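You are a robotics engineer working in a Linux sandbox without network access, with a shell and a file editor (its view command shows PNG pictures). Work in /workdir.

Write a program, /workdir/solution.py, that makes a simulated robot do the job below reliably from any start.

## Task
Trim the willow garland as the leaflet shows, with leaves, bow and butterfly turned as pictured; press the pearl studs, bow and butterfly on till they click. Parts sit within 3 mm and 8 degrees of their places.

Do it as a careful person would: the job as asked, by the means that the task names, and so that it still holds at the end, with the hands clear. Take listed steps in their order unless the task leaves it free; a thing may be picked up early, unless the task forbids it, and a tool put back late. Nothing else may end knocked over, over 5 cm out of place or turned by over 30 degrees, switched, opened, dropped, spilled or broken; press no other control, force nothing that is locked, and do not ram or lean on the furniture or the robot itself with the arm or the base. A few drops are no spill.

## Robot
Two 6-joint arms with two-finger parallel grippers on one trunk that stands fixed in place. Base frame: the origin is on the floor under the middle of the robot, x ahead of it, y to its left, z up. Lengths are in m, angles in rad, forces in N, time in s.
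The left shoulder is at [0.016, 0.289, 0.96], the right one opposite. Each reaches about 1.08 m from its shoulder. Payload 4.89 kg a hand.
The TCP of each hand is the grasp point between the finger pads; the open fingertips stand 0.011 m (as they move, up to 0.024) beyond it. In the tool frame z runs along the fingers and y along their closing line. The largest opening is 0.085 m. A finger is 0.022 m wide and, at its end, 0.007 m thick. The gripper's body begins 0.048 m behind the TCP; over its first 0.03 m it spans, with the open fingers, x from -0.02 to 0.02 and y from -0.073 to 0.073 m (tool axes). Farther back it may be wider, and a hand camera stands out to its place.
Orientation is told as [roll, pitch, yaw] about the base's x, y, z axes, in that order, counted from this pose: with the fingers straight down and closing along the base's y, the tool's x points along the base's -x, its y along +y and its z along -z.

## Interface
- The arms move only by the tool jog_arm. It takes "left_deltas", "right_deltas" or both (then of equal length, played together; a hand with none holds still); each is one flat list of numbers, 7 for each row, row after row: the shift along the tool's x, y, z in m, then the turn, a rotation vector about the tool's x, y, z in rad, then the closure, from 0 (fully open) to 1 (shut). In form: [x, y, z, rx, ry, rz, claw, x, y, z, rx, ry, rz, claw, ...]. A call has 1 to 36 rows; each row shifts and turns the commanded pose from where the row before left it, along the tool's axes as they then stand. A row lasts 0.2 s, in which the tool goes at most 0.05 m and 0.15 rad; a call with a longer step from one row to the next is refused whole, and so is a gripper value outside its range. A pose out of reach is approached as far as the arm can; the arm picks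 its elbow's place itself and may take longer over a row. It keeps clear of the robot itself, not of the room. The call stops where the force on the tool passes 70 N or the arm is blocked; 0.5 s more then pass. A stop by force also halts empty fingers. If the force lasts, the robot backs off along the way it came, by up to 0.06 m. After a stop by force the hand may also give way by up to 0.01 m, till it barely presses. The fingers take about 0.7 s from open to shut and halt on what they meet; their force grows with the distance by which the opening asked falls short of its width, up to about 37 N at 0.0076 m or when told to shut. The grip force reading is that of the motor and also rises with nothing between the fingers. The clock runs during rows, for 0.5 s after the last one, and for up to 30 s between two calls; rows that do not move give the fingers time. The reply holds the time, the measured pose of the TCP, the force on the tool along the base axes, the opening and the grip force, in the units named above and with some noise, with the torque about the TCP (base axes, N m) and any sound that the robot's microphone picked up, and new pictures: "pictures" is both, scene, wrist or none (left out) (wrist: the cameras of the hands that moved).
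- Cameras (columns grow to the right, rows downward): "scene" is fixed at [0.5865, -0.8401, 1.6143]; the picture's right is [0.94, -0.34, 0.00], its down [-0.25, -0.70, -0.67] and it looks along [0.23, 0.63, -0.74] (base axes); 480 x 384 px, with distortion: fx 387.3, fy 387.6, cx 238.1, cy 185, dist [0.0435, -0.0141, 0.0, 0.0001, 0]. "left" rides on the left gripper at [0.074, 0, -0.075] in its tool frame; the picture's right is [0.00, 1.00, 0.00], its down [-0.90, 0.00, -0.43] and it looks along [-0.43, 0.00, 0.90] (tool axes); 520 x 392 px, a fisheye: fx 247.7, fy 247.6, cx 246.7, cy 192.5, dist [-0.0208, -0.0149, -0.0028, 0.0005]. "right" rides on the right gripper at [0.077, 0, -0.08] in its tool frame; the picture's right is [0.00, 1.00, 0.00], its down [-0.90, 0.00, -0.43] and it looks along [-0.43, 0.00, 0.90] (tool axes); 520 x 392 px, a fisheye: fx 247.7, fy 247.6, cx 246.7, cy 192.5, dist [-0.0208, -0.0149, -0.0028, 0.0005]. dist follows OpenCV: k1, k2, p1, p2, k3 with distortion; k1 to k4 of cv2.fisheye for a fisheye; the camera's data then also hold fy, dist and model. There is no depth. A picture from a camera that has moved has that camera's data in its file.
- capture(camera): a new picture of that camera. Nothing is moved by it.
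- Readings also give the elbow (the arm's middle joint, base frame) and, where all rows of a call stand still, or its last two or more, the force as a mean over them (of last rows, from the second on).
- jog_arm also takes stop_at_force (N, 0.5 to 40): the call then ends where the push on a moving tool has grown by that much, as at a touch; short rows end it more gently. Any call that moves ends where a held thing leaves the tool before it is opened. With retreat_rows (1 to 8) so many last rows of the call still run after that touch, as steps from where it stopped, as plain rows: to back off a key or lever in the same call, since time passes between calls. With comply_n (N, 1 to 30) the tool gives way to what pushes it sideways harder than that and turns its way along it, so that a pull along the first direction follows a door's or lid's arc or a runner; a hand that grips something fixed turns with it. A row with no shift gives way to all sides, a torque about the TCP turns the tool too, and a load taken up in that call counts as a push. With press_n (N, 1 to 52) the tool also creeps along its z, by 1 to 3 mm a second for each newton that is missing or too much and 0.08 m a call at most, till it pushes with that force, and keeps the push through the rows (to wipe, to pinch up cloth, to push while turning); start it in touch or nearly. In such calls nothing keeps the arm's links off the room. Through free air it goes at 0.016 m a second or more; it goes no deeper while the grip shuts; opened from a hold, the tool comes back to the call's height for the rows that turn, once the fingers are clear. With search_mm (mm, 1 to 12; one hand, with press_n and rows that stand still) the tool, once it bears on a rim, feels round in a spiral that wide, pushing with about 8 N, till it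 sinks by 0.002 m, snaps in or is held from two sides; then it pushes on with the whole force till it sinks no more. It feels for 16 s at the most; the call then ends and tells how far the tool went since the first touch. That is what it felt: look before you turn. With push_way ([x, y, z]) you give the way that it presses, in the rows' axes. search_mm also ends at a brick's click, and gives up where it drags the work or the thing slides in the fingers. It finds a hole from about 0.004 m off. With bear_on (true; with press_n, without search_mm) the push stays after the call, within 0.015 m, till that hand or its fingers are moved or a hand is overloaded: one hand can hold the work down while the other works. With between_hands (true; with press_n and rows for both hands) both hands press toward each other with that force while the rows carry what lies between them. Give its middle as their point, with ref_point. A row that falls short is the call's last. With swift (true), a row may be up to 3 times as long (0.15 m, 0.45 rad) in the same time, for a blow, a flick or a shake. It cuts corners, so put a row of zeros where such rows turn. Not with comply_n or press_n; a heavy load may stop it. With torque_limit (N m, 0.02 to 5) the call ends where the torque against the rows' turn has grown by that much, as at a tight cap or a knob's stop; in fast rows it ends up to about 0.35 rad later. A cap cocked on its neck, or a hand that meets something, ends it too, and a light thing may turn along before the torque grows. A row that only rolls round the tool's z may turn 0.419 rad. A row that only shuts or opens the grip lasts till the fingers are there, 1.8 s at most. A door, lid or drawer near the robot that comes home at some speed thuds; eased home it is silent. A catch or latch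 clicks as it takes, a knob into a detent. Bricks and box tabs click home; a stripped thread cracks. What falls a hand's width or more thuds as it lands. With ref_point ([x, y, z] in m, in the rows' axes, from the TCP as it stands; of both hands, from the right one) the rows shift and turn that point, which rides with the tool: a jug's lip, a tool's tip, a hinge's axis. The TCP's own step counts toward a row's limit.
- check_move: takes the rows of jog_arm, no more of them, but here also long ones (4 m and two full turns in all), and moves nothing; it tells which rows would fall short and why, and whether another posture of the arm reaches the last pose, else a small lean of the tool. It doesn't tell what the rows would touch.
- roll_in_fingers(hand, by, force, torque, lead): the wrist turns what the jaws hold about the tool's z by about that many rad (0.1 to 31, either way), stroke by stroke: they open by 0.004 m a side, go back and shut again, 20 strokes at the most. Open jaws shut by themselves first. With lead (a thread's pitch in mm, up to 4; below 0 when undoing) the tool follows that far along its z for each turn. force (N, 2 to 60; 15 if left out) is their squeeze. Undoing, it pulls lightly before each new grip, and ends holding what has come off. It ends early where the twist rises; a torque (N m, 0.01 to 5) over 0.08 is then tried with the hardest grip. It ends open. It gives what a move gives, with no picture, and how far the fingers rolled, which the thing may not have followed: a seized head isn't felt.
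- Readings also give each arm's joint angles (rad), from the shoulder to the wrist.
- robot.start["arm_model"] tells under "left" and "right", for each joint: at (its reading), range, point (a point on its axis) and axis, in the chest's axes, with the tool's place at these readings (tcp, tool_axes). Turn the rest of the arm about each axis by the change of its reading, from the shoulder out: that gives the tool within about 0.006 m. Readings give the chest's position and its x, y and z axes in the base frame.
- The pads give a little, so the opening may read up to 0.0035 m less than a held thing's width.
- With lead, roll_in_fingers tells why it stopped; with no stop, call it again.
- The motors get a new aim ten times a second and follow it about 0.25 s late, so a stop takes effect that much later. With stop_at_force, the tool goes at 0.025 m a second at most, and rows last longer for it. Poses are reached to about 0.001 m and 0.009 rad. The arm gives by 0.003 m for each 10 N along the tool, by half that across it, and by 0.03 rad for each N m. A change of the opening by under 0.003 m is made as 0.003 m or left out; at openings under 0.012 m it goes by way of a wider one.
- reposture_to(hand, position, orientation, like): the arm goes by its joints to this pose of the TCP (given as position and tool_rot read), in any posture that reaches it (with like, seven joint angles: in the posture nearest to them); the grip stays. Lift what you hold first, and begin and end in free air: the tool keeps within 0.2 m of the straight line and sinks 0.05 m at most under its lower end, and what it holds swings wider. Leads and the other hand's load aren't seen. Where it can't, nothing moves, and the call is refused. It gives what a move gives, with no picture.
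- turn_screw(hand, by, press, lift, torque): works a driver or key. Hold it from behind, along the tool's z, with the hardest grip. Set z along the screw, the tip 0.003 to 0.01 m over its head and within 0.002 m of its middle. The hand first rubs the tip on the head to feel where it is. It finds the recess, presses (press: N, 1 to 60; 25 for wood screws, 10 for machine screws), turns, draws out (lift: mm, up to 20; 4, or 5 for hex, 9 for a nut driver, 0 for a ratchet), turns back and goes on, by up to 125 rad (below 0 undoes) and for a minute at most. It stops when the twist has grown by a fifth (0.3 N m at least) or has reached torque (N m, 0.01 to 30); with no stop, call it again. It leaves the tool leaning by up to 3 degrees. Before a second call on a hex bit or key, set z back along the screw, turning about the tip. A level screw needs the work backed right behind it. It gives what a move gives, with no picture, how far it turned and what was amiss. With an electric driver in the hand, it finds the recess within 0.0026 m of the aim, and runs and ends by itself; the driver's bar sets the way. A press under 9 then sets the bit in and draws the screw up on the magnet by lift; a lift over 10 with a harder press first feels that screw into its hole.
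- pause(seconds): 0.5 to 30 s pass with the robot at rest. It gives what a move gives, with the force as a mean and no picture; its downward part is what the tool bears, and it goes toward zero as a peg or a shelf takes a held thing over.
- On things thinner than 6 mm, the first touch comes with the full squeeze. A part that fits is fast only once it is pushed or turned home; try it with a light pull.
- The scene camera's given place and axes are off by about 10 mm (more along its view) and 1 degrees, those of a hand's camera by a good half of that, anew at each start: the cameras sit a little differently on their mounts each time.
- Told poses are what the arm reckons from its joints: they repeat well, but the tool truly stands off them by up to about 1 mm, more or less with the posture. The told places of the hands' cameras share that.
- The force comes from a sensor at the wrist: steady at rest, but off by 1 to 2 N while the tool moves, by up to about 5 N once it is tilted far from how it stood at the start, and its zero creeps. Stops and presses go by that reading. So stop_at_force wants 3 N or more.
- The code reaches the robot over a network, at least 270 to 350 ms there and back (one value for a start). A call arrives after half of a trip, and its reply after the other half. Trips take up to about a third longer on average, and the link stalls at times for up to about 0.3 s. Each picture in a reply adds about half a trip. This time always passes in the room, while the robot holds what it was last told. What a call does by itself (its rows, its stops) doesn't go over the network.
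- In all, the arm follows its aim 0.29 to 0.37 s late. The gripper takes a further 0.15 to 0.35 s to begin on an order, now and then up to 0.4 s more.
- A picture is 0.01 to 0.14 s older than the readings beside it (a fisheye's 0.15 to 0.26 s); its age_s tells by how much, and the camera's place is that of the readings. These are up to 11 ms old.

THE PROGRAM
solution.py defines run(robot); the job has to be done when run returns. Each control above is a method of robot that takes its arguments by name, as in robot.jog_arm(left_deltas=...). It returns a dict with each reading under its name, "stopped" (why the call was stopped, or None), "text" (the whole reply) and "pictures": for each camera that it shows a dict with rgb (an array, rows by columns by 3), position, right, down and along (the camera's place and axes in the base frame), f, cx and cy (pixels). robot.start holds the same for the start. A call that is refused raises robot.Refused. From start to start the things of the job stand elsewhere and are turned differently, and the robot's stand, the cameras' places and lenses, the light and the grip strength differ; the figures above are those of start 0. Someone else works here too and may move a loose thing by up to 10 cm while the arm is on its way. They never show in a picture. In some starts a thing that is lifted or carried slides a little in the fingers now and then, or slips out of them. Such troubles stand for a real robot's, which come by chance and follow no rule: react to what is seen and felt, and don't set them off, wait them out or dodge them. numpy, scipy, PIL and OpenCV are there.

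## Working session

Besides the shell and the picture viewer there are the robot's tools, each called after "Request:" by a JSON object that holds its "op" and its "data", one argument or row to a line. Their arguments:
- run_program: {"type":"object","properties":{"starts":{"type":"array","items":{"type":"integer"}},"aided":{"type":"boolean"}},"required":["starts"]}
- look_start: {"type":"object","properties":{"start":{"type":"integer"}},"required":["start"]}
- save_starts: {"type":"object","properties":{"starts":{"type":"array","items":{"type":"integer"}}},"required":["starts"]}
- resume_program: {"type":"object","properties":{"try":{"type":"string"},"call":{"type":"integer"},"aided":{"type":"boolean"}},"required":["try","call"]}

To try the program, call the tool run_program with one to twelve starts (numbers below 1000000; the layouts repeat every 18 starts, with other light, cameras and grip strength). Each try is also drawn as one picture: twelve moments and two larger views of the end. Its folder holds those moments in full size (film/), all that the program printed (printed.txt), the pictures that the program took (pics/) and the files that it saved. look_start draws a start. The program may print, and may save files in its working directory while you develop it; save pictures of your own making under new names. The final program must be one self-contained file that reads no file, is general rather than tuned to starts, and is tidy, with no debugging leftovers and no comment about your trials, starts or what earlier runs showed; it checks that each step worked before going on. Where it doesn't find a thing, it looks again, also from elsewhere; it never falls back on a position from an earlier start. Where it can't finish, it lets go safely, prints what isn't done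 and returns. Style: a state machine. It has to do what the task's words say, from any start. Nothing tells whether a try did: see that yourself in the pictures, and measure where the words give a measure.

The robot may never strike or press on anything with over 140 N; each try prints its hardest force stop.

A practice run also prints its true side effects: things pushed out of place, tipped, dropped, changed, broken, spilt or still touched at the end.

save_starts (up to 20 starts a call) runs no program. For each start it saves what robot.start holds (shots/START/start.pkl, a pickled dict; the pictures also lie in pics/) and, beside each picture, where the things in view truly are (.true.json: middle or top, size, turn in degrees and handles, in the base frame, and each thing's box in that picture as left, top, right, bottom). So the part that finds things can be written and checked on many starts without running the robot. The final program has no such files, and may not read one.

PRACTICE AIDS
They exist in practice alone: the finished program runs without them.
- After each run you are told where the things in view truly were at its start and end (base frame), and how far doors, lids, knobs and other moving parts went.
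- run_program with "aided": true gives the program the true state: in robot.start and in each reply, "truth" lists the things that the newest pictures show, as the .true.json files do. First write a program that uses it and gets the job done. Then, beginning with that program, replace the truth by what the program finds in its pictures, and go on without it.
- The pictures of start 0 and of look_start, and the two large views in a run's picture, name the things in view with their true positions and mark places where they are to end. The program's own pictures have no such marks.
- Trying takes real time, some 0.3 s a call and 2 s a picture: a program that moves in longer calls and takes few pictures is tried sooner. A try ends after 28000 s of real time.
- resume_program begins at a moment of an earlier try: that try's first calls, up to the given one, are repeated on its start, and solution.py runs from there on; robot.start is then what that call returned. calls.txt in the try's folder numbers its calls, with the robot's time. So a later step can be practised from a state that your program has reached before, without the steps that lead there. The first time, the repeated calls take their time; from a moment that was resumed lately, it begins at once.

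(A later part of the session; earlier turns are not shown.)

View /workdir/v/c.png

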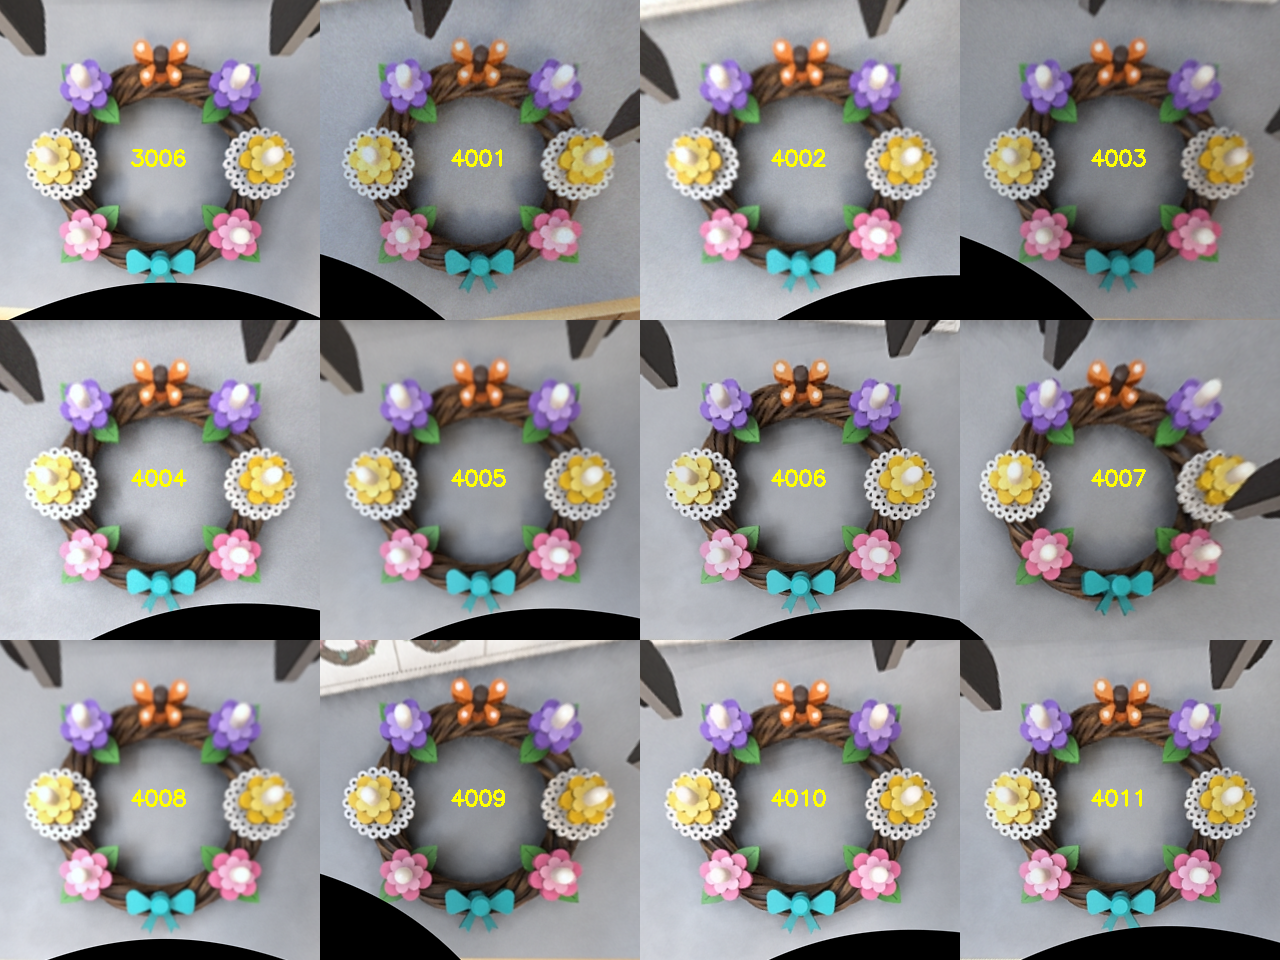

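View /workdir/runs/033_start4007/film.png

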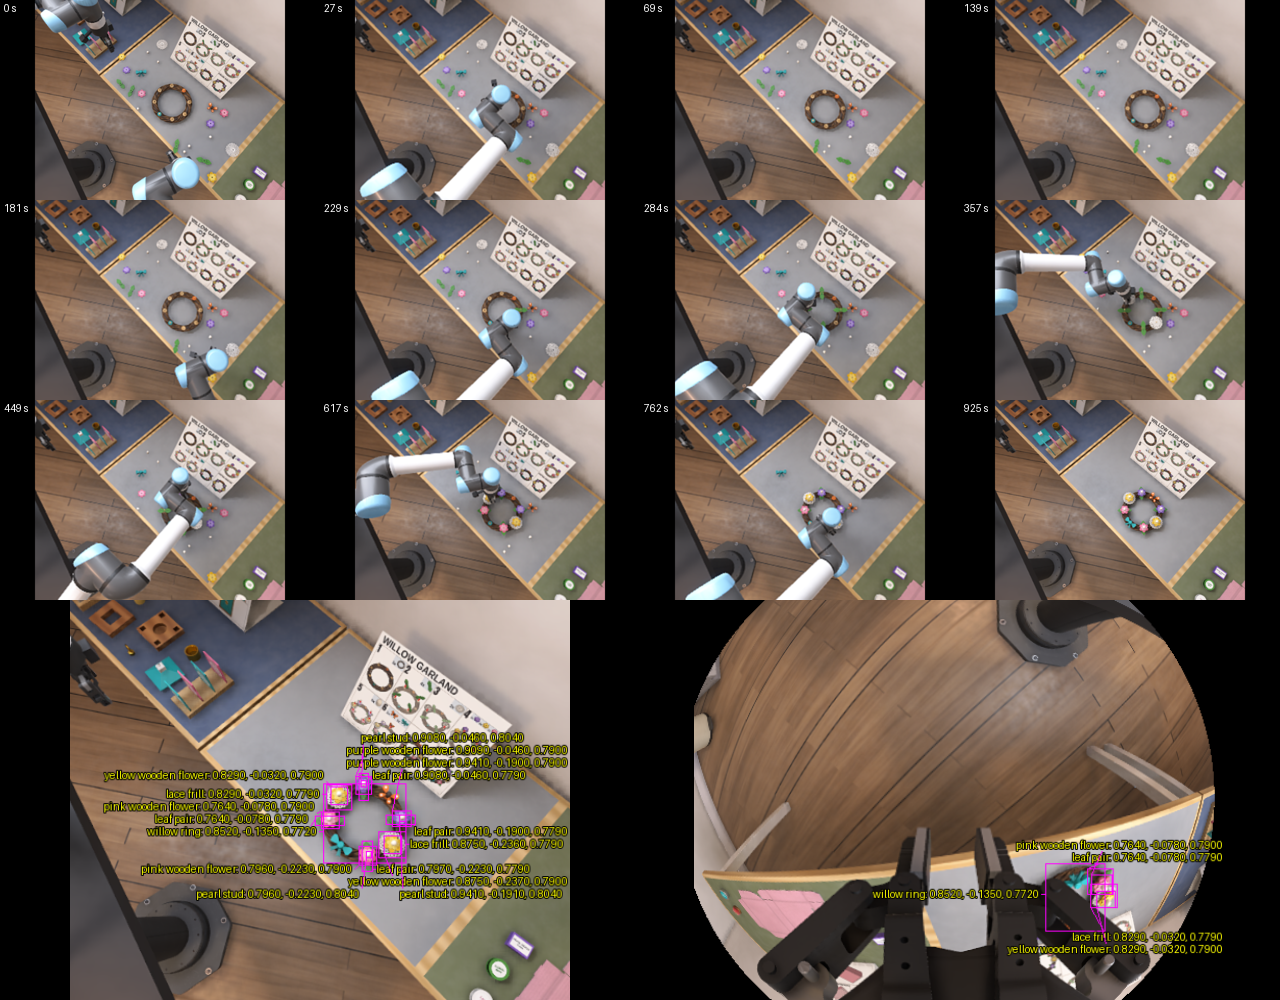

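```bash
cd /workdir && cmp solution.py runs/033_start4011/solution.py && echo "same as tested"; grep -n -i -E "open\(|pickle|imwrite|imread|\.save|truth|debug|TODO|trial|start [0-9]" solution.py | grep -v lies_open; grep -n "^import\|^from\|print(" solution.py; sed -n 1,22p solution.py; tail -n 28 solution.py
```

```text
same as tested
7:import collections
8:import copy
9:import dataclasses
10:import functools
11:import itertools
12:import math
13:import re
14:from dataclasses import dataclass
16:import cv2
17:import numpy as np
18:from scipy.optimize import least_squares, linear_sum_assignment
19:from scipy.spatial.transform import Rotation
365:    def footprint(self):
1835:        print("Setback:", trouble)
2350:        print("Giving up:", self.trouble)
2365:        print("Not done: " + ", ".join(undone) if undone else "The garland is trimmed.")
"""Trims a willow garland as its leaflet shows.

The hand cameras are first calibrated on the ring's pegs. Parts are found by fitting shape models to
the pictures. Each part is then taken, measured in the fingers, lowered over its peg by touch, pressed
till it clicks if it is a snap part, and checked from above. The class Job at the end is the state machine.
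"""
import collections
import copy
import dataclasses
import functools
import itertools
import math
import re
from dataclasses import dataclass

import cv2
import numpy as np
from scipy.optimize import least_squares, linear_sum_assignment
from scipy.spatial.transform import Rotation

MM = 0.001
UP = np.array([0.0, 0.0, 1.0])
            return self.finish
        self.take_on(task)
        return self.setback(f"the leaf pair on seat {task.seat} has been turned", self.align, 2)

    # ------------------------------------------------------------ states: ending

    def give_up(self):
        """Lets go of what is held: on its peg if it is there, or else on the table."""
        print("Giving up:", self.trouble)
        if self.held and not self.threaded():
            self.put_back()
            self.lower()
        if self.held:
            self.let_go()
        return self.finish

    def finish(self):
        self.park()
        return self.report

    def report(self):
        self.flaws.update(dict.fromkeys(self.garland.lacking(), "is missing"))
        undone = [f"the {kind.name} on seat {seat} {flaw}" for (seat, kind), flaw in self.flaws.items() if flaw]
        print("Not done: " + ", ".join(undone) if undone else "The garland is trimmed.")


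def run(robot):
    Job(robot).run()
```

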